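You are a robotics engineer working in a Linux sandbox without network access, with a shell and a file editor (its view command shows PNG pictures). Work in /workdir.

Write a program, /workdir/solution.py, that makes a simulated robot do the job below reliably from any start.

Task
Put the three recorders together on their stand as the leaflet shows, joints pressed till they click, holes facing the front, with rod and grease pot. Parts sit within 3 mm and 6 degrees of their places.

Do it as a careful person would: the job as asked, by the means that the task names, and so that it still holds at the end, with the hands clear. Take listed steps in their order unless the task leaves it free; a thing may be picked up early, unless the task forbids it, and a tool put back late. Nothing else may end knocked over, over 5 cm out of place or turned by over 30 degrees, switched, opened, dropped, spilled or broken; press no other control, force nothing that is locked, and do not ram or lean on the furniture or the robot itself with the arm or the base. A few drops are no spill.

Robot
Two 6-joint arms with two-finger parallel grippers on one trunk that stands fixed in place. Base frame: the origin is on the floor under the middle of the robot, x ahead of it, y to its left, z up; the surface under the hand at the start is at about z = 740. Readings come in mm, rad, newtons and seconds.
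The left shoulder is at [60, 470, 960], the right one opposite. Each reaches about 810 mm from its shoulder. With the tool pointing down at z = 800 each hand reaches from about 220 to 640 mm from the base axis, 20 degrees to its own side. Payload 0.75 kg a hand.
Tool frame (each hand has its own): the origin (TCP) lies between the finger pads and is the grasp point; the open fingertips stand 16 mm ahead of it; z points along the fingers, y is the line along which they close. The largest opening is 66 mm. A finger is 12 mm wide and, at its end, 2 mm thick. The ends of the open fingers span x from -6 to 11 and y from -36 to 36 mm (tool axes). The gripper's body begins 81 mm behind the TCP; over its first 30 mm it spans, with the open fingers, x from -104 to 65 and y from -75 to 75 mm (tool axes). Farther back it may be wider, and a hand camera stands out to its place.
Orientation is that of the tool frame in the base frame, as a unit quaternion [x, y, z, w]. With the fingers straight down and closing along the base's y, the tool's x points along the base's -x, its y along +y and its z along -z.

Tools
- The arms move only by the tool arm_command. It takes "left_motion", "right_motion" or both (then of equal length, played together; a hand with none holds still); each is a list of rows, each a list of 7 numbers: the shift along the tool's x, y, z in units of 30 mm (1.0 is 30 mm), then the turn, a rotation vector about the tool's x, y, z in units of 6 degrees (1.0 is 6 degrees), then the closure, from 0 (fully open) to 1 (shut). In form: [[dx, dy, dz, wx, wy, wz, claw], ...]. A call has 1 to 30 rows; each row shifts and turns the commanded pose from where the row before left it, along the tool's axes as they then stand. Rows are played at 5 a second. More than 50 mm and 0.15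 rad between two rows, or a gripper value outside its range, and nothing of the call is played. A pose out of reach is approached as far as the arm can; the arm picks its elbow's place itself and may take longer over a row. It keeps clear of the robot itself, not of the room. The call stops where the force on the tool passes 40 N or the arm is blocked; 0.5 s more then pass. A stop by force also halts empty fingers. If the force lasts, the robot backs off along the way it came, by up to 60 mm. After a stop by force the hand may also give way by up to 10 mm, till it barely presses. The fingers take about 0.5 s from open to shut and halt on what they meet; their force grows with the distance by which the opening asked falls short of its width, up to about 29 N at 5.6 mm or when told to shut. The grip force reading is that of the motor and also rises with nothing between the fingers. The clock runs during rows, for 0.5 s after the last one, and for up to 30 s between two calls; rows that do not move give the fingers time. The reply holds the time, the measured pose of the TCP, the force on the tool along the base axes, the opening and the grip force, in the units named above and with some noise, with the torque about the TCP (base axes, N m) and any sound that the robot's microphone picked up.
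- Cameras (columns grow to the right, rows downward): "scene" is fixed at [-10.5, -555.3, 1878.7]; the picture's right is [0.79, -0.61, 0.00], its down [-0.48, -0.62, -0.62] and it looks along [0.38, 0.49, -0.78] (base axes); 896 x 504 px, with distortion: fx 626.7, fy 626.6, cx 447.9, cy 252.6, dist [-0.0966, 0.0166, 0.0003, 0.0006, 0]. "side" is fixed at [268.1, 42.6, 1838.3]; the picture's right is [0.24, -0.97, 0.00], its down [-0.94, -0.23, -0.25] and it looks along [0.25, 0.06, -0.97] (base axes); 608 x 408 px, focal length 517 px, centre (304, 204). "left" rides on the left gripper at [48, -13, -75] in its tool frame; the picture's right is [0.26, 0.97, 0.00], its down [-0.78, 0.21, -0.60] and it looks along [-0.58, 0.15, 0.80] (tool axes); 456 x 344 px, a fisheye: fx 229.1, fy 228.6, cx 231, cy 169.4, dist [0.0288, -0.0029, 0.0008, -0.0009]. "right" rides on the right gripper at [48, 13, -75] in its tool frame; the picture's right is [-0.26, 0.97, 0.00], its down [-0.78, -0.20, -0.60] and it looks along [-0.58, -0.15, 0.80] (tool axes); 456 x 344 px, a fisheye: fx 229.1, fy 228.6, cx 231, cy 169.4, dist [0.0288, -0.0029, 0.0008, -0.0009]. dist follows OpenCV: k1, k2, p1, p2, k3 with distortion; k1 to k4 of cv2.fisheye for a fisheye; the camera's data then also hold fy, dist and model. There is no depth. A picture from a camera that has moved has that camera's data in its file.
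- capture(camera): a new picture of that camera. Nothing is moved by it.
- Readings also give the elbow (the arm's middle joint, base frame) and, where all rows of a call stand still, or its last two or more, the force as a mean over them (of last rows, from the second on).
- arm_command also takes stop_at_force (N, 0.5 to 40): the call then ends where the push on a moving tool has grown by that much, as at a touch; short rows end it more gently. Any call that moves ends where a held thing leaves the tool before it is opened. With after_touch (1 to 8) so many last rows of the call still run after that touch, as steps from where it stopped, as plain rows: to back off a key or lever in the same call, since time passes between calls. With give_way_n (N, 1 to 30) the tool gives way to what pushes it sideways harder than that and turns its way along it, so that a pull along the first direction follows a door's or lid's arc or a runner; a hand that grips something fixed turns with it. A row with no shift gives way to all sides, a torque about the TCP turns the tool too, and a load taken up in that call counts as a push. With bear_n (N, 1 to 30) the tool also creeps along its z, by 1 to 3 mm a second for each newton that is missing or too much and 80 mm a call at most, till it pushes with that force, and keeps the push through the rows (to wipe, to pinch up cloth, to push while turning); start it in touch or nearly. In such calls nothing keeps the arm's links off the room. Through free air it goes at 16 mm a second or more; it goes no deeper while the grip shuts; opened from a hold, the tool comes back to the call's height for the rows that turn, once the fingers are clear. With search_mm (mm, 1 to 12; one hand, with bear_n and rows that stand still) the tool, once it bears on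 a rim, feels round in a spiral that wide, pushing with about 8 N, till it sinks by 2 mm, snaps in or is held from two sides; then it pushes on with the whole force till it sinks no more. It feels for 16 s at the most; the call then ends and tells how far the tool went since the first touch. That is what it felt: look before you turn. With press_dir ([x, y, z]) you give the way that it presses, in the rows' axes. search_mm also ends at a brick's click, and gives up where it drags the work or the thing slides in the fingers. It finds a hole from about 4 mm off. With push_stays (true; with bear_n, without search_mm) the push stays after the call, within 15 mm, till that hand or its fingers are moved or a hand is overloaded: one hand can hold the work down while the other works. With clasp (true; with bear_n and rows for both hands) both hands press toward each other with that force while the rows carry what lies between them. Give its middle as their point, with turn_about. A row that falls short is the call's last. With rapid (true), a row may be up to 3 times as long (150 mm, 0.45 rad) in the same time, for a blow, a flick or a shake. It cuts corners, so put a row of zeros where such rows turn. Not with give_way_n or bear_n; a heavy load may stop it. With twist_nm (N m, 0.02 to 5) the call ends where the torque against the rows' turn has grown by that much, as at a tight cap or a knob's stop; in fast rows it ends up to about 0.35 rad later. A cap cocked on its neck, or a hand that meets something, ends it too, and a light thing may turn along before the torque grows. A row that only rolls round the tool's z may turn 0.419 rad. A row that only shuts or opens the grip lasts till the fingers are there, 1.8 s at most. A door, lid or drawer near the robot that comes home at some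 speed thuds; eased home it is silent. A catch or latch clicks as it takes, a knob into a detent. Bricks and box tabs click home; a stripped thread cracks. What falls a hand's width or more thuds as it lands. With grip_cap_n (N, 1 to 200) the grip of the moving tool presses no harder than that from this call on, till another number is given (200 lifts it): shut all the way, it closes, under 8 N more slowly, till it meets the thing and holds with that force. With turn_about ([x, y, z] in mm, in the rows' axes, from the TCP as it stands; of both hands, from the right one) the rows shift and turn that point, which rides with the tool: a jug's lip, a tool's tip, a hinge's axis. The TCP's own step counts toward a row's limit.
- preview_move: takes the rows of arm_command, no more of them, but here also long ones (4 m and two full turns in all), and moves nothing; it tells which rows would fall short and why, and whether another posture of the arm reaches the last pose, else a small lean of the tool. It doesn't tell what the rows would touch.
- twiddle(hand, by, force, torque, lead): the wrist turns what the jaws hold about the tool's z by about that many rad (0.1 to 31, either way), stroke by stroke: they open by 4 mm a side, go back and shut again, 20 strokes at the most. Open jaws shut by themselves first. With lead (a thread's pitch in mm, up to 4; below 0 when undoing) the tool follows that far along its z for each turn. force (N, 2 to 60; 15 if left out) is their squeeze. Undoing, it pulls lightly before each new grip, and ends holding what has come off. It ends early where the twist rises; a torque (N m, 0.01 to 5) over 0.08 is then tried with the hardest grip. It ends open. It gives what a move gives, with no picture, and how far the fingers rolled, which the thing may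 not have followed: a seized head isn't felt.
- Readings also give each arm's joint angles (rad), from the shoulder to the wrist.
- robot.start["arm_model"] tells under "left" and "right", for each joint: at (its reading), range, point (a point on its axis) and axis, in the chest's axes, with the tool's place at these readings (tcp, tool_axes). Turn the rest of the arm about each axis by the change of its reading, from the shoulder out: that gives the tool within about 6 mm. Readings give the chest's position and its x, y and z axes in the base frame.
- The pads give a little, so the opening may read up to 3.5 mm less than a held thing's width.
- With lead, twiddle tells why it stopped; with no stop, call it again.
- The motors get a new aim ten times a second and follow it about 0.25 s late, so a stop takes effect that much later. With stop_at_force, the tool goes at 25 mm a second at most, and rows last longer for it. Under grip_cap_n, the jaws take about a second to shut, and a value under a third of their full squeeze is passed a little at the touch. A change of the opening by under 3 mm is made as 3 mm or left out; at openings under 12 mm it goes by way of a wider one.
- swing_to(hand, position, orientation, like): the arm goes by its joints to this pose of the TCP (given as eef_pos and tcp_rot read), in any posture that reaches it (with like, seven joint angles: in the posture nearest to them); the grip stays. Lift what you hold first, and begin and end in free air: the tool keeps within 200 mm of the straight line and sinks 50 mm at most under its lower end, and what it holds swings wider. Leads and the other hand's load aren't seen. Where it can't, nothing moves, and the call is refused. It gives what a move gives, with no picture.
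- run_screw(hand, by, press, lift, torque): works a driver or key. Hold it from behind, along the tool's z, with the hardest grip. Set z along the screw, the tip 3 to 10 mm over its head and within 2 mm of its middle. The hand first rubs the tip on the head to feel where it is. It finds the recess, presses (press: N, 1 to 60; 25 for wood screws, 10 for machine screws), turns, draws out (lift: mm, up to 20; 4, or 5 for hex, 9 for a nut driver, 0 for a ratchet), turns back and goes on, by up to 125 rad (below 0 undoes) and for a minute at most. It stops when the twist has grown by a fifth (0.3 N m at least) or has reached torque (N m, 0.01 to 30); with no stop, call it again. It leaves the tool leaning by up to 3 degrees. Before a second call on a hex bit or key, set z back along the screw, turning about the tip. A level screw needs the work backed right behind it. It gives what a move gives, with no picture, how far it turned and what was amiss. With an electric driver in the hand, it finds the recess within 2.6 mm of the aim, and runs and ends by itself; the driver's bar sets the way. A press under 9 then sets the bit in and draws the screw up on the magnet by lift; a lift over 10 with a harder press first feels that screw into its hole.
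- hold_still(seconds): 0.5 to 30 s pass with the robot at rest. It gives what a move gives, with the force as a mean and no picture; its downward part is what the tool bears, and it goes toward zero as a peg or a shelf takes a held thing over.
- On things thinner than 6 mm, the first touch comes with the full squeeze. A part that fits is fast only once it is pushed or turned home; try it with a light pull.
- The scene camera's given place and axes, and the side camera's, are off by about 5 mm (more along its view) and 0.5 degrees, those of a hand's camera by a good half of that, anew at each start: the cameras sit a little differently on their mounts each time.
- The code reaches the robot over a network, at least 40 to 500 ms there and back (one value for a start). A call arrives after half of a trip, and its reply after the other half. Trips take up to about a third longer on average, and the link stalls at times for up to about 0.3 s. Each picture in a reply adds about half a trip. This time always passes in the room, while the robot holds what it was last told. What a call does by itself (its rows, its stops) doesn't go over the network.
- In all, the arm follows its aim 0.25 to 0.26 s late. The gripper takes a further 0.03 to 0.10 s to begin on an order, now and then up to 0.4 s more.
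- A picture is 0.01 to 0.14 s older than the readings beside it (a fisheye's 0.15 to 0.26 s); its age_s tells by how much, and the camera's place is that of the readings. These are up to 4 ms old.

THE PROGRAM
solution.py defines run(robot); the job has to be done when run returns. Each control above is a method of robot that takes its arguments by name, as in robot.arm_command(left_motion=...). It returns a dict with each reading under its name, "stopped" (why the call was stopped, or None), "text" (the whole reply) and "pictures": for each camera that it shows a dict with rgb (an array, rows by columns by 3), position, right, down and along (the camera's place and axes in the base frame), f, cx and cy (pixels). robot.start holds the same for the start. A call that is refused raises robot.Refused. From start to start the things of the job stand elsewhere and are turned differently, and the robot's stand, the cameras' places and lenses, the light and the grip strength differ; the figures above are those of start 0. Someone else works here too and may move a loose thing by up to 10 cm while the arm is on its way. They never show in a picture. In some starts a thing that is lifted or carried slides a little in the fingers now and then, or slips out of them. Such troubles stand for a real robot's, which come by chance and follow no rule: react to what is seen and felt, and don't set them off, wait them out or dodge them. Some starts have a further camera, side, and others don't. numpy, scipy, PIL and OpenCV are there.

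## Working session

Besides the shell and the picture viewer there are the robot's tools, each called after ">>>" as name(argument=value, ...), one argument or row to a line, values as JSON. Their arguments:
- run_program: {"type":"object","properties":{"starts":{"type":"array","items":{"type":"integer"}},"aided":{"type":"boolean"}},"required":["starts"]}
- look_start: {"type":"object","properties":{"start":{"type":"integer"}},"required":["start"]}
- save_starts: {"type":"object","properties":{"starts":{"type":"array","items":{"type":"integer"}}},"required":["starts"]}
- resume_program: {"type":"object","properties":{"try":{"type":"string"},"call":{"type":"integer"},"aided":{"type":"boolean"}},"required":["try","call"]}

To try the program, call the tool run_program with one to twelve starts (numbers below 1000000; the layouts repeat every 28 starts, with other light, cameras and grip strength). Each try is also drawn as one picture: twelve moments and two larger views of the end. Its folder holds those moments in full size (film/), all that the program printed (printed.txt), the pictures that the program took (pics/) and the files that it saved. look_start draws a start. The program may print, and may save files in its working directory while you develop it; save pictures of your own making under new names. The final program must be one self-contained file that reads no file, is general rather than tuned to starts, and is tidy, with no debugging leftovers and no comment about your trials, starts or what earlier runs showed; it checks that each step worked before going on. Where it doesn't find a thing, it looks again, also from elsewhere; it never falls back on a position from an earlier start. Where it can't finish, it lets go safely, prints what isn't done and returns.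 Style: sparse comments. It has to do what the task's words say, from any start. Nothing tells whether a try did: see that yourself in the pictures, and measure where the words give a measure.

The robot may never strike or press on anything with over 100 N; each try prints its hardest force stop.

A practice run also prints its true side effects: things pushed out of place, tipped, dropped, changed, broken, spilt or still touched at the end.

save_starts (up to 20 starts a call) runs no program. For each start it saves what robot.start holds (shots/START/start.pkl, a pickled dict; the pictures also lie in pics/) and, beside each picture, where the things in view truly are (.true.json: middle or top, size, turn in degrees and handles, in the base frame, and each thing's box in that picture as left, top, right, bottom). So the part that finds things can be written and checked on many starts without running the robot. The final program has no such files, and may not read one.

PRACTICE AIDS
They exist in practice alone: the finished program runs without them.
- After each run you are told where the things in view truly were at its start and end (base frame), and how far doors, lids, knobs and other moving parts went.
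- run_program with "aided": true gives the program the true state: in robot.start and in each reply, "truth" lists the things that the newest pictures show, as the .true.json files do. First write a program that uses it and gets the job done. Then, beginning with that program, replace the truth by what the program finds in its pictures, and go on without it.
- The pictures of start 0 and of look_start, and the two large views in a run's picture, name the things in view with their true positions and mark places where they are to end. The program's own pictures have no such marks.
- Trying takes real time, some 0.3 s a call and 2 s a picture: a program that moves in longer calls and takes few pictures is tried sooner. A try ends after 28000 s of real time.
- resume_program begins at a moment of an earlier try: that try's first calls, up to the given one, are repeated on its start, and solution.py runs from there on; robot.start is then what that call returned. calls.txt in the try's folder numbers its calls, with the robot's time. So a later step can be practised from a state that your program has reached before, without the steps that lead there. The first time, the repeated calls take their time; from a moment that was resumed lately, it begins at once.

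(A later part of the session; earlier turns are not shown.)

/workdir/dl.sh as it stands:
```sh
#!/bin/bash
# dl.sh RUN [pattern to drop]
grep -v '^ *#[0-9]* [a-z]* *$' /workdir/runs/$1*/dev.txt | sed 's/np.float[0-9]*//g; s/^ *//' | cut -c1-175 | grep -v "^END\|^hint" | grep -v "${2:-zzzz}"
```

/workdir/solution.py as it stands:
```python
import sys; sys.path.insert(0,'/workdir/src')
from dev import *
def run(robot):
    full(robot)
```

```bash
cd /workdir && for s in 63 66 70 75; do echo "=== $s"; ./dl.sh 025_start$s | grep -n "!!\|MISS\|LOST\|STOPPED\|SHORT\|recheck\|FLIP\|travel\|^show\|swivel\|pressed\|Trace" | cut -c1-150; done
```

```text
=== 63
10:recheck brown middle 0.25
12:recheck brown middle 0.11
19:recheck black middle 0.03
21:recheck brown middle 0.27
57:swivel black foot by -104.9 cost 7.7
72:recheck brown head -0.09
112:recheck pot -0.66
115:!! the pot is not where it was
144:recheck brown middle -0.05
146:recheck brown middle -0.05
149:recheck brown middle -0.03
179:pressed 5 ['snap'] 15.93 0.2
210:pressed 6 ['snap'] 16.84 1.0
211:recheck brown middle 0.27
241:pressed 3 ['snap'] 10.07 1.1
281:pressed 5 ['snap'] 12.42 0.4
302:pressed 8 ['snap'] 21.93 0.5
327:pressed 5 ['snap'] 16.11 0.1
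339:swivel cream middle by -2.7 cost 0.2
348:swivel brown middle by 3.0 cost 0.1
352:swivel brown middle by -3.3 cost 0.3
357:swivel brown middle by 3.2 cost 0.3
363:MISS brown middle 1
376:!! All three recorders, the rod and the pot are in place.
=== 66
20:recheck brown middle -0.01
50:swivel black foot by 102.2 cost 4.6
60:recheck stand -0.11
71:recheck long rest -0.01
80:recheck long rest -0.13
92:!! swing_to was refused: it found no way there; nothing moved
105:recheck pot -0.65
108:!! the pot is not where it was
113:recheck long rest 0.03
128:recheck long rest 0.04
132:recheck stand -0.04
137:recheck brown middle 0.0
139:recheck brown middle -0.01
142:recheck brown middle 0.01
145:recheck brown middle 0.08
150:recheck brown middle 0.16
169:pressed 6 ['snap'] 18.32 -0.3
174:recheck stand -0.16
183:recheck long rest 0.28
188:recheck long rest 0.27
201:recheck long rest -0.05
214:pressed 5 ['snap'] 12.31 1.0
234:MISS black middle 1
243:pressed 3 ['snap'] 9.16 0.6
250:recheck stand 0.02
253:recheck stand 0.16
256:recheck stand 0.18
291:pressed 6 ['snap'] 19.57 -1.0
299:recheck brown head -0.13
315:pressed 7 ['snap'] 24.64 -0.9
341:pressed 6 ['snap'] 17.28 -2.1
358:swivel brown middle by -5.7 cost 0.2
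365:MISS black middle 1
374:!! All three recorders, the rod and the pot are in place.
=== 70
11:recheck brown middle 0.23
23:recheck brown middle 0.03
58:recheck short rest -0.13
62:recheck stand 0.21
87:swivel cream foot by 61.0 cost 2.4
141:recheck brown middle -0.03
142:recheck cream middle -0.03
145:recheck brown middle 0.02
173:pressed 8 ['snap'] 23.71 0.2
213:pressed 7 ['snap'] 21.72 1.5
220:recheck stand -0.1
233:pressed 5 ['snap'] 16.0 -0.2
295:pressed 8 ['snap'] 22.77 -0.3
333:pressed 6 ['snap'] 15.43 1.0
350:show brown head 1.07 [ 21. -15.]
363:pressed 7 ['snap'] 20.36 -2.4
377:swivel black middle by 3.2 cost 0.3
394:MISS black middle 1
398:swivel cream middle by -1.7 cost 0.0
411:swivel brown middle by 1.4 cost 0.1
416:MISS brown middle 1
424:MISS black middle 1
441:!! All three recorders, the rod and the pot are in place.
=== 75
41:recheck long rest -0.03
120:recheck stand -0.14
125:recheck brown middle 0.01
127:recheck brown middle -0.01
150:pressed 8 ['snap'] 21.59 0.7
170:show cream middle 0.68 [ -8. -24.]
184:pressed 5 ['snap'] 14.08 2.1
214:pressed 4 ['snap'] 13.57 0.6
253:pressed 5 ['snap'] 15.54 -0.3
259:recheck brown head -0.05
276:pressed 6 ['snap'] 19.19 -0.2
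300:pressed 6 ['snap'] 17.36 -1.4
317:!! All three recorders, the rod and the pot are in place.
```

View /workdir/runs/025_start70/film.png

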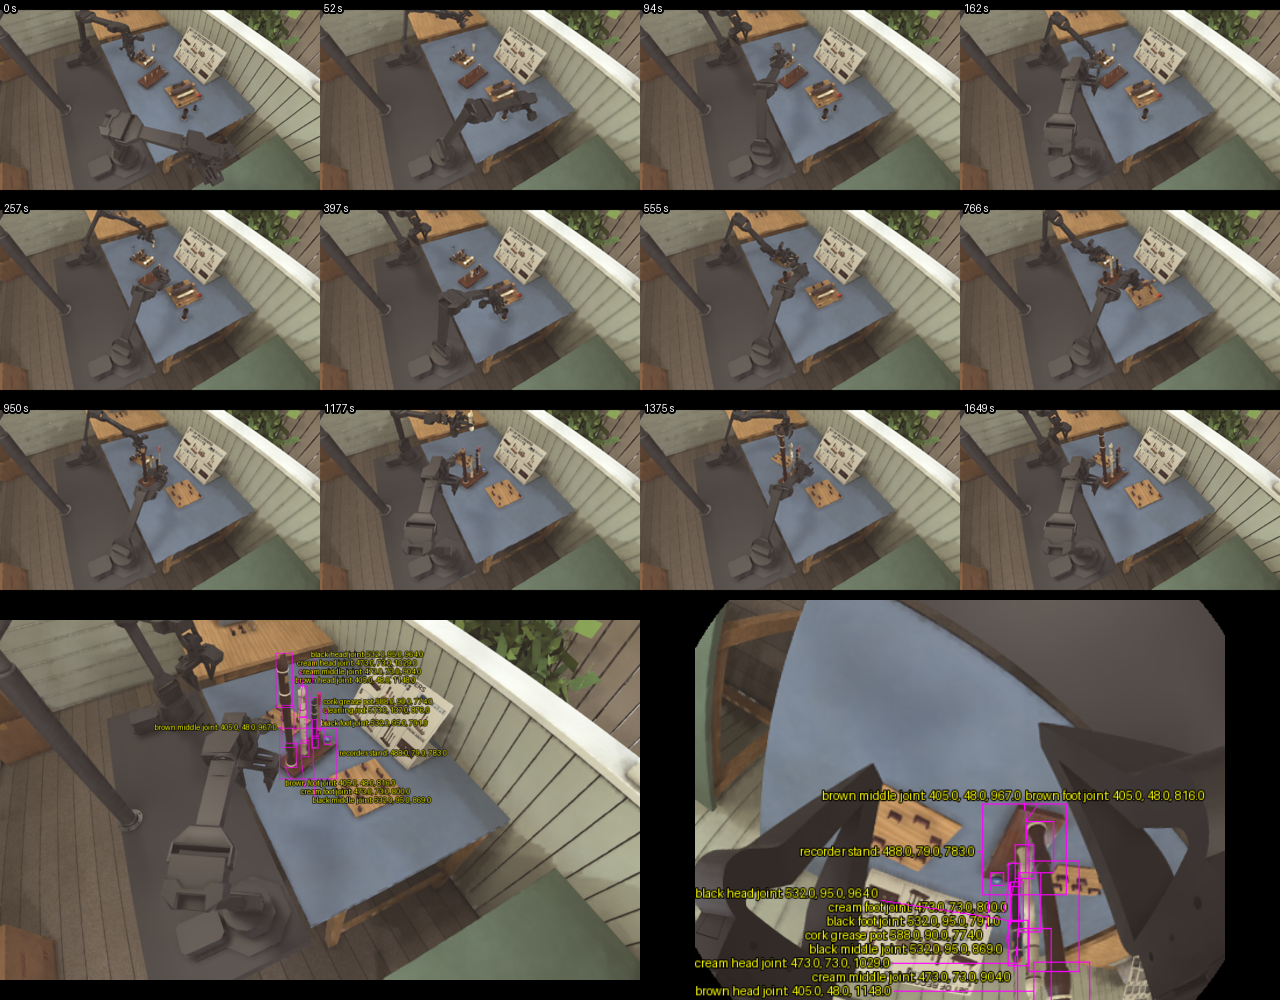

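```bash
cd /workdir && for s in 63 66 70 75; do ls -l --time-style=+%H:%M runs/025_start$s/cp_survey.pkl runs/025_start$s/film.png | awk '{print $6,$7}'; done; ./dl.sh 025_start63 | sed -n '328,376p' | cut -c1-150; ./dl.sh 025_start70 | sed -n '364,441p' | cut -c1-150
```

```text
18:20 runs/025_start63/cp_survey.pkl
00:00 runs/025_start63/film.png
18:20 runs/025_start66/cp_survey.pkl
00:00 runs/025_start66/film.png
18:20 runs/025_start70/cp_survey.pkl
00:00 runs/025_start70/film.png
18:20 runs/025_start75/cp_survey.pkl
00:00 runs/025_start75/film.png
== checkpoint brown head call 665 clock 1162.5 cpu 142 [stand [ 5.3 -5.8  0.1] tilt 0.0/0 yaw -95.1/-95.0] [brown foot [1.  0.7 0.2] tilt 0.5/0 yaw -9
face black middle stand ('1.14', 'left')
marks black middle px 914/986 at -2 like 0.73 odds 1.00
face black head stand ('1.23', 'left')
marks black head px 1140/1140 at 0 like 0.89 odds 1.00
askew black [1.26 2.25 1.74] 0.0 [(1.3), (0.6), (0.9)]
face cream middle stand ('1.24', 'left')
marks cream middle px 935/973 at 0 like 0.81 odds 1.00
face cream head stand ('1.20', 'right')
marks cream head px 1747/1748 at 0 like 0.95 odds 1.00
askew cream [2.13 3.3  2.32] 0.0 [(1.0), (0.7), (0.8)]
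swivel cream middle by -2.7 cost 0.2
took cream middle left h 80 tilt 0 gap 17.4 of 20.7
turned -2.8
askew cream [-0.68  0.56 -0.68] 0.0 [(1.1), (0.7), (0.9)]
face brown middle stand ('1.26', 'left')
marks brown middle px 666/667 at 4 like 0.75 odds 1.00
face brown head stand ('1.18', 'left')
marks brown head px 3468/3502 at -2 like 0.88 odds 1.00
askew brown [-2.64 -3.06 -3.4 ] 0.0 [(0.9), (0.7), (0.7)]
swivel brown middle by 3.0 cost 0.1
took brown middle left h 114 tilt 0 gap 23.9 of 27.2
turned 3.2
askew brown [2.49 4.13 3.47] 0.0 [(1.3), (0.8), (1.1)]
swivel brown middle by -3.3 cost 0.3
#726 left leaflet:57/0.3 brown middle:136/0.2 cream middle:30/0.2
took brown middle left h 114 tilt 0 gap 23.6 of 27.2
turned -3.8
askew brown [-1.8  -3.76 -4.53] 0.0 [(1.6), (0.7), (0.9)]
swivel brown middle by 3.2 cost 0.3
#741 left cream middle:36/0.3
took brown middle left h 114 tilt 15 gap 23.9 of 27.2
turned 3.1
face brown foot stand ('1.22', 'left')
marks brown foot px 258/269 at 0 like 0.70 odds 1.00
MISS brown middle 1
askew brown [ 2.28  0.39 -0.44] 0.0 [(1.0), (0.7), (0.8)]
face black middle stand ('1.09', 'right')
marks black middle px 799/831 at -2 like 0.63 odds 0.99
face black head stand ('1.20', 'right')
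marks black head px 1090/1114 at 0 like 0.90 odds 1.00
askew black [0.76 1.76 1.02] 0.0 [(1.4), (0.8), (0.9)]
face cream middle stand ('1.18', 'left')
marks cream middle px 1022/1025 at 0 like 0.79 odds 1.00
askew cream [-0.49  0.42 -0.95] 0.0 [(1.1), (0.8), (1.1)]
face brown middle stand ('1.29', 'left')
marks brown middle px 789/794 at -4 like 0.80 odds 1.00
askew brown [ 1.93 -0.06 -0.59] 0.0 [(1.3), (0.8), (0.9)]
!! All three recorders, the rod and the pot are in place.
== checkpoint brown head call 793 clock 1349.1 cpu 140 [stand [ 0.7 -8.3  0.2] tilt 0.1/0 yaw 19.4/20.0] [brown foot [-1.1  1.6  0.5] tilt 0.1/0 yaw 1
face black middle stand ('0.87', 'right')
marks black middle px 584/630 at 2 like 0.58 odds 0.97
face black middle stand ('0.62', 'right')
marks black middle px 509/516 at 2 like 0.53 odds 0.93
#802 right leaflet:25/0.0 long rest:24/0.3
face black middle stand ('0.67', 'right')
marks black middle px 542/719 at 2 like 0.58 odds 0.97
face black foot stand ('0.52', 'right')
marks black foot px 121/121 at 0 like 0.69 odds 0.99
face black head stand ('0.86', 'right')
marks black head px 867/869 at -4 like 0.88 odds 1.00
askew black [-2.53 -1.66 -4.64] 0.0 [(1.1), (0.9), (1.0)]
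swivel black middle by 3.2 cost 0.3
took black middle left h 61 tilt 15 gap 13.0 of 17.3
turned 3.0
face black middle stand ('0.63', 'right')
marks black middle px 515/516 at 2 like 0.61 odds 1.00
face black middle stand ('0.70', 'right')
marks black middle px 732/845 at 2 like 0.50 odds 0.99
face black middle stand ('0.65', 'right')
marks black middle px 507/631 at 2 like 0.60 odds 1.00
#847 right long rest:22/0.0
face black foot stand ('0.49', 'right')
marks black foot px 116/116 at 0 like 0.62 odds 1.00
face black head stand ('0.95', 'right')
marks black head px 1191/1194 at -2 like 0.89 odds 1.00
askew black [ 1.73  2.81 -0.89] 0.0 [(1.2), (0.8), (0.8)]
face cream middle stand ('1.12', 'right')
marks cream middle px 925/953 at 0 like 0.75 odds 1.00
MISS black middle 1
face cream head stand ('1.10', 'right')
marks cream head px 1619/1628 at 0 like 0.95 odds 1.00
askew cream [0.97 2.98 0.46] 0.0 [(0.9), (0.7), (0.8)]
swivel cream middle by -1.7 cost 0.0
took cream middle left h 80 tilt 0 gap 17.4 of 20.7
turned -2.0
face cream middle stand ('1.14', 'right')
marks cream middle px 491/499 at 0 like 0.80 odds 1.00
askew cream [-1.41  0.55 -1.88] 0.0 [(0.9), (0.8), (1.1)]
face brown middle stand ('1.23', 'right')
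marks brown middle px 1272/1279 at 6 like 0.69 odds 1.00
face brown foot stand ('1.16', 'right')
marks brown foot px 267/268 at -6 like 0.76 odds 1.00
face brown head stand ('1.21', 'right')
marks brown head px 3608/3610 at 2 like 0.88 odds 1.00
askew brown [ 0.63 -3.37  0.11] 0.0 [(1.1), (1.0), (0.8)]
swivel brown middle by 1.4 cost 0.1
#896 left rod:23/0.1 brown middle:121/0.1 brown head:140/0.3 cream middle:31/0.0 cream head:40/0.3 black head:85/0.3
took brown middle left h 114 tilt 0 gap 24.2 of 27.2
turned 1.3
face brown middle stand ('1.22', 'right')
MISS brown middle 1
marks brown middle px 1014/1015 at 0 like 0.33 odds 0.96
face brown middle stand ('1.23', 'right')
marks brown middle px 871/906 at -2 like 0.78 odds 1.00
face brown head stand ('1.20', 'right')
marks brown head px 3445/3464 at 0 like 0.88 odds 1.00
askew brown [ 1.4  -2.63  0.92] 0.0 [(1.4), (0.6), (0.7)]
face black middle stand ('0.63', 'right')
MISS black middle 1
marks black middle px 580/589 at 0 like 0.32 odds 0.54
face black middle stand ('0.66', 'right')
marks black middle px 619/749 at 0 like 0.65 odds 1.00
face black head stand ('0.94', 'right')
marks black head px 857/877 at 2 like 0.88 odds 1.00
askew black [ 1.11  2.11 -1.28] 0.0 [(1.2), (0.8), (0.9)]
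face cream middle stand ('0.96', 'right')
marks cream middle px 801/853 at 0 like 0.78 odds 1.00
face cream head stand ('1.14', 'right')
marks cream head px 1648/1652 at 2 like 0.93 odds 1.00
askew cream [-0.18  1.86  0.36] 0.0 [(0.8), (0.6), (0.7)]
face brown middle stand ('1.28', 'right')
marks brown middle px 914/914 at 0 like 0.77 odds 1.00
face brown foot stand ('1.10', 'right')
marks brown foot px 250/250 at 0 like 0.79 odds 1.00
askew brown [ 1.24 -2.59  1.07] 0.0 [(1.0), (0.8), (1.0)]
!! All three recorders, the rod and the pot are in place.
```

```bash
cd /workdir && cat build.py && python3 build.py v/built.py && sed -n 1,260p v/built.py
```

```text
"""Concatenate src/ into one file without the development hooks."""
import glob,re,ast,sys
HEAD='''"""Assembles three recorders on their stand, with the cleaning rod and the grease pot.

The arms' readings are some millimetres and degrees off, so a filter fits models of all things to the edges in
each picture, and estimates the errors of arms and cameras along with the places of the things. The hand that
holds a part brings it over its seat while the other hand's camera watches; joints are pressed until they click,
and each recorder is turned on its peg until its holes face the front.
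"""
import cv2
import numpy as np
from scipy.spatial import ConvexHull
from scipy.spatial.transform import Rotation
'''
lines=[]
for f in sorted(glob.glob('/workdir/src/[a-k]_*.py')):
    s=open(f).read()
    s=re.sub(r'def trace\(.*?\n\n\n','',s,flags=re.S)
    body=[l for l in s.split('\n') if not re.match(r'(from \S+ import|import) ',l)]
    lines+=['','']+'\n'.join(body).strip('\n').split('\n')
lines=[l for l in lines if not re.match(r'\s*(trace\(|self\.focus\b|self\.checkpoint\()',l)]
def ind(l): return len(l)-len(l.lstrip())
while True:
    k=next((k for k,l in enumerate(lines[:-1]) if re.match(r'\s*(if|else|elif)\b.*:$',l) and (not lines[k+1].strip() or ind(lines[k+1])<=ind(l))),None)
    if k is None: break
    del lines[k]
text=HEAD+'\n'.join(lines[1:])+'\n'
tree=ast.parse(text)
assert not re.search(r'(?<!np\.)trace\(|focus|checkpoint|open\(|truth',text)
# unused names
for fn in ast.walk(tree):
    if isinstance(fn,ast.FunctionDef):
        st={n.id for n in ast.walk(fn) if isinstance(n,ast.Name) and isinstance(n.ctx,ast.Store)}|{a.arg for a in fn.args.args}
        ld={n.id for n in ast.walk(fn) if isinstance(n,ast.Name) and isinstance(n.ctx,ast.Load)}
        if st-ld-{'_','self'}: print('unused in',fn.name,st-ld-{'_','self'})
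used={n.id for n in ast.walk(tree) if isinstance(n,ast.Name) and isinstance(n.ctx,ast.Load)}|{n.attr for n in ast.walk(tree) if isinstance(n,ast.Attribute) and isinstance(n.ctx,ast.Load)}
for n in ast.walk(tree):
    if isinstance(n,(ast.FunctionDef,ast.ClassDef)) and n.name not in used and n.name not in('run','__init__'): print('unused def',n.name)
    if isinstance(n,ast.Attribute) and isinstance(n.ctx,ast.Store) and n.attr not in used: print('unused attr',n.attr)
for n in tree.body:
    if isinstance(n,ast.Assign):
        for t in ast.walk(n.targets[0]):
            if isinstance(t,ast.Name) and t.id not in used: print('unused const',t.id)
out=sys.argv[1] if len(sys.argv)>1 else '/workdir/solution.py'
open(out,'w').write(text); print(out,len(text.split('\n')),'lines, widest',max(map(len,text.split('\n'))))
v/built.py 2464 lines, widest 152
"""Assembles three recorders on their stand, with the cleaning rod and the grease pot.

The arms' readings are some millimetres and degrees off, so a filter fits models of all things to the edges in
each picture, and estimates the errors of arms and cameras along with the places of the things. The hand that
holds a part brings it over its seat while the other hand's camera watches; joints are pressed until they click,
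and each recorder is turned on its peg until its holes face the front.
"""
import cv2
import numpy as np
from scipy.spatial import ConvexHull
from scipy.spatial.transform import Rotation

EX, EY, EZ = np.eye(3)
DEG = np.pi / 180
HANDS = ("left", "right")


# ---------------------------------------------------------------- geometry

def unit(v):
    v = np.asarray(v, float)
    return v / np.maximum(np.linalg.norm(v, axis=-1, keepdims=True), 1e-12)


def wrap(a):
    return (a + np.pi) % (2 * np.pi) - np.pi


def rot(v):
    return cv2.Rodrigues(np.asarray(v, float))[0]


def rotvec(R):
    return Rotation.from_matrix(R).as_rotvec()


def spin(axis, angle):
    """Rotations about base axis 0, 1 or 2 for an array of angles."""
    i, j = (axis + 1) % 3, (axis + 2) % 3
    R = np.zeros(np.shape(angle) + (3, 3))
    R[..., axis, axis] = 1
    R[..., i, i] = R[..., j, j] = np.cos(angle)
    R[..., j, i] = np.sin(angle)
    R[..., i, j] = -R[..., j, i]
    return R


def pose(R=np.eye(3), p=(0, 0, 0)):
    T = np.zeros(np.broadcast_shapes(np.shape(R)[:-2], np.shape(p)[:-1]) + (4, 4))
    T[..., :3, :3], T[..., :3, 3], T[..., 3, 3] = R, p, 1
    return T


def inv(T):
    R = np.swapaxes(T[..., :3, :3], -1, -2)
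    return pose(R, -(R @ T[..., :3, 3:])[..., 0])


def apply(T, points):
    points = np.asarray(points, float)
    return points @ np.swapaxes(T[..., :3, :3], -1, -2) + (T[..., None, :3, 3] if points.ndim > 1 else T[..., :3, 3])


def adjoint(T):
    """Takes a small motion (shift, turn) from the axes of T to those of its parent."""
    R = T[:3, :3]
    return np.block([[R, np.cross(T[:3, 3], R.T).T], [0 * R, R]])


def shift(x=0.0, y=0.0, z=0.0):
    return pose(p=(x, y, z))


def turn(axis, angle):
    return pose(spin(axis, angle))


def flat(x, y, z, yaw):
    return pose(spin(2, yaw), np.stack(np.broadcast_arrays(x, y, z), -1))


def yaw_of(T):
    return np.arctan2(T[1, 0] - T[0, 1], T[0, 0] + T[1, 1])


def moved(T, by):
    return pose(T[..., :3, :3], T[..., :3, 3] + by)


def twist(v):
    return pose(rot(v[3:]), v[:3])


def gap_between(A, B):
    """Shift and turn, in the axes of A, that take A to B."""
    D = inv(A) @ B
    return np.r_[D[:3, 3], rotvec(D[:3, :3])]


def tool_pose(p, z, x):
    z = unit(z)
    x = unit(np.asarray(x, float) - z * np.dot(x, z))
    return pose(np.c_[x, np.cross(z, x), z], p)


def heading(a):
    return np.stack([np.cos(a), np.sin(a), 0 * a], -1)


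class Lens:
    """Projection between camera axes (right, down, along) and pixels."""

    def __init__(self, picture):
        self.f = np.array([picture["f"], picture.get("fy", picture["f"])], float)
        self.c = np.array([picture["cx"], picture["cy"]], float)
        self.fisheye = picture.get("model") == "fisheye"
        self.dist = np.zeros(5)
        given = picture.get("dist")
        if given is not None:
            self.dist[:len(given)] = given
        self.size = np.array(picture["rgb"].shape[1::-1])

    def project(self, P):
        x, y, z = P[..., 0], P[..., 1], P[..., 2]
        k = self.dist
        if self.fisheye:
            r = np.maximum(np.hypot(x, y), 1e-9)
            t = np.arctan2(r, z)
            t2 = np.minimum(t * t, 2.0)
            s = t * (1 + t2 * (k[0] + t2 * (k[1] + t2 * (k[2] + t2 * k[3])))) / r
            u, v = x * s, y * s
        else:
            z = np.maximum(z, 1.0)
            x, y = x / z, y / z
            r2 = np.minimum(x * x + y * y, 2.5)
            s = 1 + r2 * (k[0] + r2 * (k[1] + r2 * k[4]))
            u = x * s + 2 * k[2] * x * y + k[3] * (r2 + 2 * x * x)
            v = y * s + k[2] * (r2 + 2 * y * y) + 2 * k[3] * x * y
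        return np.stack([u, v], -1) * self.f + self.c

    def rays(self, pixels):
        pixels = np.asarray(pixels, float)
        m = (pixels - self.c) / self.f
        for _ in range(8):
            if self.fisheye:
                t = np.maximum(np.linalg.norm(m, axis=-1, keepdims=True), 1e-9)
                d = np.concatenate([m / t * np.sin(t), np.cos(t)], -1)
            else:
                d = np.concatenate([m, np.ones(m.shape[:-1] + (1,))], -1)
            m = m + (pixels - self.project(d * 100)) / self.f
        return unit(d)


def picture_pose(picture):
    axes = np.c_[picture["right"], picture["down"], picture["along"]]
    return pose(Rotation.from_matrix(axes).as_matrix(), picture["position"])


# ---------------------------------------------------------------- kinematics

JOINTS = [0, 1, 3, 4, 5, 6]


class Chain:
    """Forward and inverse kinematics of one arm for arrays of postures, with its calibration."""

    def __init__(self, start, hand):
        model = start["arm_model"][hand]
        chest = pose(np.array(start["chest axes"], float).T, start["chest position"])
        points = apply(chest, np.array(model["point"])[JOINTS])
        self.sign = np.array([-1, 1, 1, -1, 1, -1.0]) if hand == "left" else np.ones(6)
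        self.limits = np.array(model["range"])[JOINTS]
        self.base = pose(p=points[1])
        self.offset = np.zeros(6)
        self.upper = np.linalg.norm(points[2] - points[1])
        self.fore = np.linalg.norm(points[4] - points[2])
        self.hand = np.linalg.norm(apply(chest, model["tcp"]) - points[4])
        d = points[2] - points[1]
        self.bend = np.arctan2(np.hypot(d[0], d[1]), d[2]) - model["at"][1]

    def links(self, q):
        """Poses of the upper arm, the forearm, the wrist and the tool, each with z along it."""
        a = np.moveaxis((q + self.offset) * self.sign, -1, 0)
        upper = self.base @ pose(spin(2, a[0]) @ spin(1, a[1] + self.bend))
        fore = upper @ pose(spin(1, a[2] - self.bend), EZ * self.upper)
        wrist = fore @ pose(spin(2, a[3]), EZ * self.fore)
        return upper, fore, wrist, wrist @ pose(spin(1, a[4]) @ spin(2, a[5])) @ shift(z=self.hand)

    def forward(self, q):
        return self.links(q)[3]

    def axes(self, q):
        """A point on each joint's axis, and its direction."""
        upper, fore, wrist, tool = self.links(q)
        points = [T[:3, 3] for T in (upper, upper, fore, wrist, wrist, wrist)]
        along = [self.base[:3, 2], upper[:3, 1], fore[:3, 1], fore[:3, 2], wrist[:3, 1], tool[:3, 2]]
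        return np.array(points), np.array(along) * self.sign[:, None]

    def jacobian(self, q, about):
        points, along = self.axes(q)
        return np.r_[np.cross(along, about - points).T, along.T]

    def weight(self, q):
        """Torque of the arm's own weight about each joint, in N m."""
        upper, fore, _, tool = self.links(q)
        masses = ((0.8, upper, (0, 0, 150), 2), (0.55, fore, (0, 0, 165), 4), (0.9, tool, (-12, 0, -115), 6))
        return sum(-0.00981 * mass * self.jacobian(q, apply(T, at))[2] * (np.arange(6) < n) for mass, T, at, n in masses)

    def inverse(self, T):
        """The two postures (elbow up, wrist bent either way) for each pose; nan where it is out of reach."""
        T = inv(self.base) @ T
        w = T[..., :3, 3] - T[..., :3, 2] * self.hand
        d = np.linalg.norm(w, axis=-1)
        d = np.where((d > 100) & (d < self.upper + self.fore - 0.01), d, np.nan)
        line = np.arctan2(np.hypot(w[..., 0], w[..., 1]), w[..., 2])
        a0 = np.arctan2(w[..., 1], w[..., 0])
        a1 = line - np.arccos((d * d + self.upper ** 2 - self.fore ** 2) / (2 * d * self.upper)) - self.bend
        a12 = line + np.arccos((d * d + self.fore ** 2 - self.upper ** 2) / (2 * d * self.fore))
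        M = spin(1, -a12) @ spin(2, -a0) @ T[..., :3, :3]
        found = [np.stack([a0, a1, a12 - a1, np.arctan2(s * M[..., 1, 2], s * M[..., 0, 2]),
                           s * np.arccos(np.clip(M[..., 2, 2], -1, 1)),
                           np.arctan2(s * M[..., 2, 1], -s * M[..., 2, 0])], -1) for s in (1, -1)]
        return np.array(found) * self.sign - self.offset

    def slack(self, q):
        """How far a posture is from the nearest end of a joint's range."""
        return np.nan_to_num(np.minimum(q - self.limits[:, 0], self.limits[:, 1] - q).min(-1), nan=-1.0)

    def nearest(self, T, q):
        a, b = self.inverse(T)
        return np.where((np.abs(a - q).sum(-1) < np.abs(b - q).sum(-1))[..., None], a, b)


# ---------------------------------------------------------------- solids

COLOURS = {
    "other": (120, 115, 105), "table": (105, 115, 135), "stand": (102, 64, 55), "oak": (168, 120, 72),
    "peg": (150, 103, 62), "brass": (150, 112, 50), "cork": (180, 128, 78), "cream": (205, 195, 160),
    "brown": (82, 58, 52), "black": (60, 56, 54), "red": (185, 72, 62),
    "lid": (65, 95, 150), "pot": (150, 140, 120), "dark": (42, 35, 33), "paper": (205, 192, 165),
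    "felt": (76, 48, 48), "beak": (66, 60, 60), "robot": (66, 60, 60),
}
# Against the light, pale things are in shade and the stand's varnish shines.
BACKLIT = {**COLOURS, "stand": (150, 128, 125), "oak": (101, 72, 43), "peg": (98, 67, 40), "brass": (90, 67, 30), "cork": (117, 83, 51),
           "cream": (133, 127, 104), "red": (130, 50, 43), "lid": (52, 76, 120), "pot": (105, 98, 84)}
PAINT = {name: i for i, name in enumerate(COLOURS)}
TABLE_Z = 740.0
TABLE = ((250, 920), (-520, 740))


def slabs(normals, offsets, o, d):
    """Distance along the rays to a convex solid, inf where they miss."""
    slope = d @ normals.T
    t = -(normals @ o + offsets) / np.where(np.abs(slope) < 1e-9, 1e-9, slope)
    near = np.where(slope < 0, t, -np.inf).max(1)
    far = np.where(slope < 0, np.inf, t).min(1)
    return np.where((near <= far) & (far > 0), np.maximum(near, 0), np.inf)


class Hull:
```

```bash
cd /workdir && sed -n 260,500p v/built.py; cat src/g_room.py
```

```text
class Hull:
    """A convex solid of one colour."""

    def __init__(self, corners, colour):
        self.corners = np.array(corners, float)
        self.paint = PAINT[colour]
        hull = ConvexHull(self.corners)
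        planes = hull.equations
        self.planes = planes[np.unique(planes.round(4), axis=0, return_index=True)[1]]
        self.edges = [(*self.corners[np.delete(hull.simplices[i], k)], planes[i, :3], planes[j, :3])
                      for i in range(len(planes)) for k, j in enumerate(hull.neighbors[i])
                      if j > i and planes[i, :3] @ planes[j, :3] < 0.9999]

    def hit(self, o, d):
        return slabs(self.planes[:, :3], self.planes[:, 3], o, d), np.full(len(d), self.paint)

    def distance(self, points):
        return (points @ self.planes[:, :3].T + self.planes[:, 3]).max(-1)

    def outline(self, eye, pitch):
        points, tangents = [np.zeros((0, 3))], [np.zeros((0, 3))]
        for a, b, n1, n2 in self.edges:
            if (n1 @ (eye - a) > 0) != (n2 @ (eye - a) > 0):
                n = int(np.linalg.norm(b - a) / (pitch * np.linalg.norm(eye - (a + b) / 2)) + 0.5)
                points.append(a + np.outer((np.arange(n) + 0.5) / max(n, 1), b - a))
                tangents.append(np.tile(unit(b - a), (n, 1)))
        return np.concatenate(points), np.concatenate(tangents)


def box(xs, ys, zs, colour):
    return Hull([(x, y, z) for x in xs for y in ys for z in zs], colour)


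def board(a, b, h, bevel, colour):
    rings = [(bevel, 0), (0, bevel), (0, h - bevel), (bevel, h)]
    return Hull([(x * (a - d), y * (b - d), z) for d, z in rings for x in (-1, 1) for y in (-1, 1)], colour)


class Lathe:
    """A solid of revolution about z. Rows are (z, radius, colour up to the next row), from the bottom up the outside."""

    def __init__(self, rows, at=(0, 0, 0)):
        self.at = np.array(at, float)
        self.z = np.array([row[0] for row in rows], float) + 1e-3 * np.arange(len(rows))
        self.r = np.array([row[1] for row in rows], float)
        self.paint = np.array([PAINT[row[2]] for row in rows[:-1]])
        self.dz, self.dr = np.diff(self.z), np.diff(self.r)
        self.slope = self.dr / self.dz
        self.low, self.high = np.minimum(self.z[:-1], self.z[1:]), np.maximum(self.z[:-1], self.z[1:])
        r = self.r.max()
        self.bounds = -np.array([r, r, self.z.max(), r, r, -self.z.min()])
        self.corners = self.at + [(x, y, z) for x in (-r, r) for y in (-r, r) for z in (self.z.min(), self.z.max())]

    def radius(self, z):
        first, last = np.argmin(self.z + 1e-2 * (self.r == 0) - 1e-3 * self.r), np.argmax(self.z) + 1
        return np.interp(z, self.z[first:last], self.r[first:last])

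    def hit(self, o, d):
        o = o - self.at
        depth = slabs(np.r_[np.eye(3), -np.eye(3)], self.bounds, o, d)
        paint = np.zeros(len(d), int)
        near = np.flatnonzero(np.isfinite(depth))
        if len(near):
            d = d[near]
            r0 = self.r[:-1] + self.slope * (o[2] - self.z[:-1])
            rise = d[:, 2:] * self.slope
            a = d[:, :1] ** 2 + d[:, 1:2] ** 2 - rise ** 2
            b = d[:, :2] @ o[:2, None] - rise * r0
            square = b * b - a * (o[:2] @ o[:2] - r0 ** 2)
            root = np.sqrt(np.maximum(square, 0))
            t = (-b - np.sign(self.dz) * root) / np.where(a == 0, 1e-12, a)
            z = o[2] + t * d[:, 2:]
            t = np.where((square > 0) & (t > 0) & (z >= self.low) & (z <= self.high), t, np.inf)
            depth[near], paint[near] = t.min(1), self.paint[t.argmin(1)]
        return depth, paint

    def distance(self, points):
        """Distance to the cylinder that encloses the solid."""
        p = points - self.at
        out = np.hypot(p[..., 0], p[..., 1]) + self.bounds[0]
        beyond = np.maximum(p[..., 2] + self.bounds[2], self.bounds[5] - p[..., 2])
        return np.hypot(np.maximum(out, 0), np.maximum(beyond, 0)) + np.minimum(np.maximum(out, beyond), 0)

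    def outline(self, eye, pitch):
        eye = eye - self.at
        away, towards = max(np.hypot(eye[0], eye[1]), 1e-6), np.arctan2(eye[1], eye[0])
        step = pitch * np.hypot(away, eye[2] - self.z.mean())
        offset = -self.dr * (eye[2] - self.z[:-1]) - self.dz * self.r[:-1]
        count = np.ceil(2 * np.pi * self.r[1:-1] / step).astype(int)
        i = np.repeat(np.arange(1, len(self.r) - 1), count)
        a = 2 * np.pi * (np.arange(len(i)) - np.repeat(np.cumsum(count) - count, count)) / count[i - 1]
        below, above = (self.dz[k] * away * np.cos(a) + offset[k] > 0 for k in (i - 1, i))
        keep = (below != above) | (below & (self.paint[i - 1] != self.paint[i]))
        i, a = i[keep], a[keep] + towards
        points = [np.c_[self.r[i] * np.cos(a), self.r[i] * np.sin(a), self.z[i]]]
        tangents = [np.c_[-np.sin(a), np.cos(a), 0 * a]]
        c = -offset / (self.dz * away)
        count = np.where((np.abs(c) < 1) & (self.dz > 0.3), np.hypot(self.dz, self.dr) / step + 0.7, 0).astype(int)
        i = np.repeat(np.arange(len(c)), count)
        u = (np.arange(len(i)) - np.repeat(np.cumsum(count) - count, count) + 0.5) / count[i]
        r, z = self.r[i] + u * self.dr[i], self.z[i] + u * self.dz[i]
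        for side in (1, -1):
            a = towards + side * np.arccos(c[i])
            points.append(np.c_[r * np.cos(a), r * np.sin(a), z])
            tangents.append(unit(np.c_[self.dr[i] * np.cos(a), self.dr[i] * np.sin(a), self.dz[i]]))
        return np.concatenate(points) + self.at, np.concatenate(tangents)


def cast(scene, eye, rays):
    """Depth, paint and index in scene of what each ray meets. scene lists (solids, pose)."""
    depth = np.where(rays[:, 2] < -0.02, (TABLE_Z - eye[2]) / np.minimum(rays[:, 2], -0.02), 1e5)
    x, y = (eye[:2] + depth[:, None] * rays[:, :2]).T
    on_table = (x > TABLE[0][0]) & (x < TABLE[0][1]) & (y > TABLE[1][0]) & (y < TABLE[1][1]) & (depth < 1e5)
    paint = np.where(on_table, PAINT["table"], PAINT["other"])
    owner = np.full(len(rays), -1)
    for k, (solids, T) in enumerate(scene):
        o, d = (eye - T[:3, 3]) @ T[:3, :3], rays @ T[:3, :3]
        for solid in solids:
            centre = solid.corners.mean(0)
            along = d @ (centre - o)
            reach = ((solid.corners - centre) ** 2).sum(1).max()
            near = np.flatnonzero((centre - o) @ (centre - o) - np.maximum(along, 0) ** 2 < reach)
            if len(near):
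                t, colour = solid.hit(o, d[near])
                first = t < depth[near]
                near = near[first]
                depth[near], paint[near], owner[near] = t[first], colour[first], k
    return depth, paint, owner


# ---------------------------------------------------------------- pictures and edges

GAMMA = 1.8
OPPONENT = np.array([[1 / 3, 1 / 3, 1 / 3], [1.3, 0, -1.3], [-1.3, 2.6, -1.3]], np.float32)
PALETTES = np.array([list(COLOURS.values()), list(BACKLIT.values())], np.float32)
PALETTE = PALETTES[0]
ACROSS = np.arange(-3.5, 4)


def tones(rgb):
    """Brightness and two colour axes, in which shading matters little."""
    return np.log(np.asarray(rgb, np.float32) + 20) @ OPPONENT.T


def sample(image, pixels):
    pixels = np.asarray(pixels, np.float32)
    grid = pixels.reshape(len(pixels), -1, 2)
    found = cv2.remap(image, grid[..., 0], grid[..., 1], cv2.INTER_LINEAR, borderMode=cv2.BORDER_REPLICATE)
    return found.reshape(pixels.shape[:-1] + image.shape[2:])


class View:
    """One picture, prepared for fitting."""

    def __init__(self, camera, picture):
        self.camera = camera
        self.rgb = np.asarray(picture["rgb"], np.float32)
        self.lens = Lens(picture)
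        self.read = picture_pose(picture)

    def project(self, C, points):
        return self.lens.project((points - C[:3, 3]) @ C[:3, :3])

    def rays(self, C, pixels):
        return self.lens.rays(pixels) @ C[:3, :3].T

    def inside(self, pixels, margin=5):
        ok = np.all((pixels > margin) & (pixels < self.lens.size - 1 - margin), -1)
        if self.lens.fisheye:
            ok &= np.linalg.norm(pixels - self.lens.c, axis=-1) < 0.52 * self.lens.size[0] - margin
        return ok


def match_edge(profile, colours):
    """For each step along profiles across edges: the fraction of a pixel to a peak, and its likeness to the change of colours."""
    light = colours ** GAMMA
    level = light[:, 2:6].mean(1, keepdims=True) + 20 ** GAMMA
    blur = np.exp(-(np.arange(-4, 5)[:, None] - np.arange(-3, 4)) ** 2 / 1.6 - np.arange(-3, 4) ** 2 / 12)

    def correlate(seen, wanted):
        windows = np.lib.stride_tricks.sliding_window_view(np.diff(seen, axis=1), 9, axis=1)
        template = blur @ np.diff(wanted, axis=1)
        return np.einsum("nsck,nkc->ns", windows, template), windows, np.sqrt((template ** 2).sum((1, 2)))[:, None]

    strength = correlate(profile ** GAMMA / level @ OPPONENT.T, light / level @ OPPONENT.T)[0]
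    likeness, windows, size = correlate(tones(profile), tones(colours))
    energy = np.einsum("nsck,k->ns", windows ** 2, np.array([0.2, 0.5, 0.8, 1, 1, 1, 0.8, 0.5, 0.2]))
    likeness *= (size > 0.2) / np.maximum(size, 0.2) / np.sqrt(energy + (0.03 + 0.06 * size) ** 2)
    a, b, c = strength[:, :-2], strength[:, 1:-1], strength[:, 2:]
    fraction = 0.5 * (a - c) / np.minimum(a - 2 * b + c, -1e-9)
    return np.where((b > a) & (b >= c) & (b > 0), [fraction, np.clip((likeness[:, 1:-1] - 0.45) / 0.35, 0, 1)], 0)


class Edges:
    """Points on the visible outlines of a scene, each with the paints expected across it."""

    def __init__(self, view, C, scene, wanted, spacing=5.0):
        eye = C[:3, 3]
        parts = [(np.zeros((0, 3)), np.zeros((0, 3)), np.zeros(0, int))]
        for k in wanted:
            solids, T = scene[k]
            for solid in solids:
                p, t = solid.outline((eye - T[:3, 3]) @ T[:3, :3], spacing / view.lens.f[0])
                parts.append((apply(T, p), t @ T[:3, :3].T, np.full(len(p), k)))
        points, tangents, owner = (np.concatenate(c) for c in zip(*parts))
        pixels = view.project(C, points)
        keep = view.inside(pixels) & ((points - eye) @ C[:3, 2] > 10)
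        points, tangents, owner, pixels = points[keep], tangents[keep], owner[keep], pixels[keep]
        along = unit(view.project(C, points + 0.1 * tangents) - pixels)
        normals = np.c_[-along[:, 1], along[:, 0]]
        ray = unit(points - eye)
        side = view.rays(C, pixels + normals) - ray
        rays = unit(ray[:, None] + np.r_[ACROSS, 0][:, None] * side[:, None]).reshape(-1, 3)
        depth, paint, met = (a.reshape(-1, len(ACROSS) + 1) for a in cast(scene, eye, rays))
        far = np.linalg.norm(points - eye, axis=1)
        keep = (met[:, 3:5] == owner[:, None]).any(1) & (depth[:, -1] > far - 0.7)
        depth, paint, met = depth[:, :-1], paint[:, :-1], met[:, :-1]
        contrast = np.linalg.norm(tones(PALETTE[paint[:, 3]]) - tones(PALETTE[paint[:, 4]]), axis=1)
        keep &= (contrast > 0.2) & (paint < PAINT["felt"]).all(1)
        keep &= ((met == owner[:, None]) | (depth > far[:, None] * 0.9 - 5)).all(1)
        self.points, self.pixels, self.normals = points[keep], pixels[keep], normals[keep]
        self.owner, self.paint = owner[keep], paint[keep]
        self.outward = ((met[:, 3] == owner) * 1.0 - (met[:, 4] == owner))[keep]

    def peaks(self, view, reach):
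        """Shifts of the edges found along the normals, and how like the expected edge each is."""
        along = self.normals[:, ::-1] * (1, -1)
        line = self.pixels[:, None] + np.arange(-reach - 5.5, reach + 6)[:, None] * self.normals[:, None]
        profile = sum(sample(view.rgb, line + k * along[:, None]) for k in (-1.2, 0, 1.2)) / 3
        beyond = sample(view.rgb, self.pixels[:, None] + 4.5 * np.sign(ACROSS)[:, None] * self.normals[:, None])
        unmodelled = (self.paint == PAINT["other"])[..., None]
        lit, backlit = (match_edge(profile, np.where(unmodelled, beyond, palette[self.paint])) for palette in PALETTES)
        fraction, likeness = np.where(backlit[1] > lit[1], backlit, lit)
        return np.arange(-reach, reach + 1) + fraction, likeness

    def motion(self, view, C):
        """Pixel motion of each point per unit of its own motion in the room (n x 2 x 3)."""
        return np.stack([(view.project(C, self.points + 0.05 * e) - self.pixels) / 0.05 for e in np.eye(3)], -1)


# ---------------------------------------------------------------- the things of the job
from f_find import *

# ---------------------------------------------------------------- clearance and paths

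FAR = 40.0
WRIST_BEND = 0.16
UNSEEN = [box(*TABLE, (TABLE_Z, TABLE_Z + 90), "other")]
REACHES = np.array([600, 600, 500, 200, 220, 120.0])


def finger_balls(gap):
    return np.concatenate([(FINGER_BALLS + (0, gap / 2, 0, 0)) * (1, side, 1, 1) for side in (1, -1)])


def hand_balls(gap):
    return np.r_[finger_balls(gap), PALM_BALLS]


def load_balls(thing, held):
    """Balls that fill a turned thing which sits at held in the tool."""
    r = thing.radius
    z = np.linspace(0.6 * r, thing.length - 0.6 * r, int(thing.length / 12) + 1)
    return np.c_[apply(held, np.outer(z, EZ)), np.full(len(z), r)]


def clearance(T, balls, scene, floor=True):
    """Least distance (up to FAR) from the balls, placed at each pose of T, to the scene and the table."""
    points, radii = apply(T, balls[:, :3]), balls[:, 3]
    least = np.minimum(points[..., 2] - radii - TABLE_Z if floor else FAR, np.full(points.shape[:-1], FAR))
    for solids, S in scene:
        local = apply(inv(S), points)
        corners = np.concatenate([s.corners for s in solids])
        outside = np.maximum(corners.min(0) - local, local - corners.max(0)).max(-1)
        near = np.nonzero(outside - radii < least)
        if len(near[0]):
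            least[near] = np.minimum(least[near], np.min([s.distance(local[near]) for s in solids], 0) - radii[near[-1]])
    return least.min(-1)


class Room:
    """What one arm has to keep clear of."""

    def __init__(self, world, arm, gap=None, skip=(), alone=False, held=None):
        self.chain = arm.chain
        other, = [a for a in world.arms.values() if a is not arm]
        self.scene = [(t.solids, t.pose) for t in world.placed()
                      if t not in skip and not t.within(arm) and not (alone and t.within(other))]
        self.scene += [(PLATFORM, np.eye(4))] + [(TURRET, a.chain.base) for a in (arm, other)]
        if not alone:
            self.scene += other.scene()
        if not all(t.known for t in world.things.values()):
            self.scene.append((UNSEEN, np.eye(4)))
        self.balls = hand_balls(arm.gap if gap is None else gap)
        if held is None and arm.load is not None and arm.load not in skip:
            held = (arm.load, arm.load.local)
        if held:
            self.balls = np.r_[self.balls, load_balls(*held)]

    def clear(self, q):
        """Clearance for each posture; -FAR where the arm can't take it."""
        found = np.full(q.shape[:-1], -FAR)
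        ok = (self.chain.slack(q) > 0.04) & (q[..., 2] > 0.25) & (q[..., 2] < 2.85)
        if ok.any():
            _, fore, wrist, tool = self.chain.links(q[ok])
            own = clearance(inv(wrist) @ tool, PALM_BALLS[:-3], [([tube(24, -300, -45)], np.eye(4))], floor=False)
            least = np.minimum(clearance(tool, self.balls, self.scene), clearance(fore, FOREARM_BALLS, self.scene))
            found[ok] = np.where(own > 0, least, -FAR)
        return found

    def passable(self, a, b, ends, margin):
        """Whether the straight way between two postures is clear. Near the ends (posture, clearance) less will do."""
        q = np.linspace(a, b, int(np.abs(b - a) @ REACHES / 22) + 2)
        if min(abs(a[4]), abs(b[4])) < min(WRIST_BEND, *(abs(end[4]) for end, _ in ends)):
            return False
        if a[4] * b[4] < 0 and abs(b[4] - a[4]) < 0.4 * np.abs(b - a).max():
            return False
        need = np.min([np.minimum(margin, has - 2 + 0.004 * margin * (np.abs(q - end) @ REACHES)) for end, has in ends], 0)
        return all((self.clear(q[k]) >= need[k]).all() for k in (slice(-1, None, -5), slice(None)))

    def ways_out(self, q, ends, margin):
        """A tree of postures that take the hand up, back or sideways from q."""
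        tree, T = [(q, None)], self.chain.forward(q)
        for way in (EZ, -T[:3, 2], unit(EZ - T[:3, 2]), T[:3, 0], -T[:3, 0]):
            node = tree[0]
            for far in (25, 55, 95, 150):
                step = self.chain.nearest(moved(T, way * far), node[0])
                if not (np.abs(step - node[0]).max() < 0.6 and self.passable(node[0], step, ends, margin)):
                    break
                node = (step, node)
            if node is not tree[0]:
                tree.append(node)
        return tree

    def route(self, start, goal, rng, margin=22.0):
        """Postures that lead from start to goal (two trees grown till they meet, then short cuts), or None."""
        ends = [(q, self.clear(q[None])[0]) for q in (start, goal)]
        if self.passable(start, goal, ends, margin):
            return [start, goal]
        trees = [self.ways_out(q, ends, margin) for q in (start, goal)]
        tries = [node[0] for tree in trees for node in tree[1:]]
        low, high = self.chain.limits.T
        for k in range(300):
            a, b = (tree[rng.integers(len(tree))][0] for tree in trees)
            centre = a + (b - a) * rng.beta(0.7, 0.7) - rng.random() * np.array((0, 0.4, 0.25, 0, 0, 0))
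            q = np.clip(centre + rng.normal(size=6) * (0.3, 0.3, 0.3, 0.6, 0.6, 0.6) * rng.uniform(0.2, 0.9 + k / 200), low + 0.1, high - 0.1)
            q = tries.pop() if tries else q
            if self.clear(q[None])[0] < margin:
                continue
            links = []
            for tree in trees:
                near = sorted(tree, key=lambda node: np.abs(node[0] - q) @ REACHES)[:3]
                links.append(next((node for node in near if self.passable(node[0], q, ends, margin)), None))
                if links[-1] is not None:
                    tree.append((q, links[-1]))
            if all(link is not None for link in links):
                halves = [[], []]
                for half, node in zip(halves, (trees[0][-1], trees[1][-1][1])):
                    while node is not None:
                        half.append(node[0])
                        node = node[1]
                return self.shorten(halves[0][::-1] + halves[1], ends, margin)
        return self.route(start, goal, rng, 12.0) if margin > 12 else None

    def shorten(self, path, ends, margin):
        k = 1
        while k < len(path) - 1:
            if self.passable(path[k - 1], path[k + 1], ends, margin):
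                del path[k]
                continue
            for share in (0.5, 0.3):
                q = path[k] + share * ((path[k - 1] + path[k + 1]) / 2 - path[k])
                if all(self.passable(q, path[k + side], ends, margin) for side in (-1, 1)):
                    path[k] = q
            k += 1
        return path
```

```bash
cd /workdir && python3 build.py && python3 -c "import ast;ast.parse(open('solution.py').read())" && mkdir -p old/final1 && cp solution.py src/*.py old/final1/ && md5sum solution.py
```

```text
/workdir/solution.py 2464 lines, widest 152
31a3d4b9805676ade58ca6b8e80b7c1b  solution.py
```

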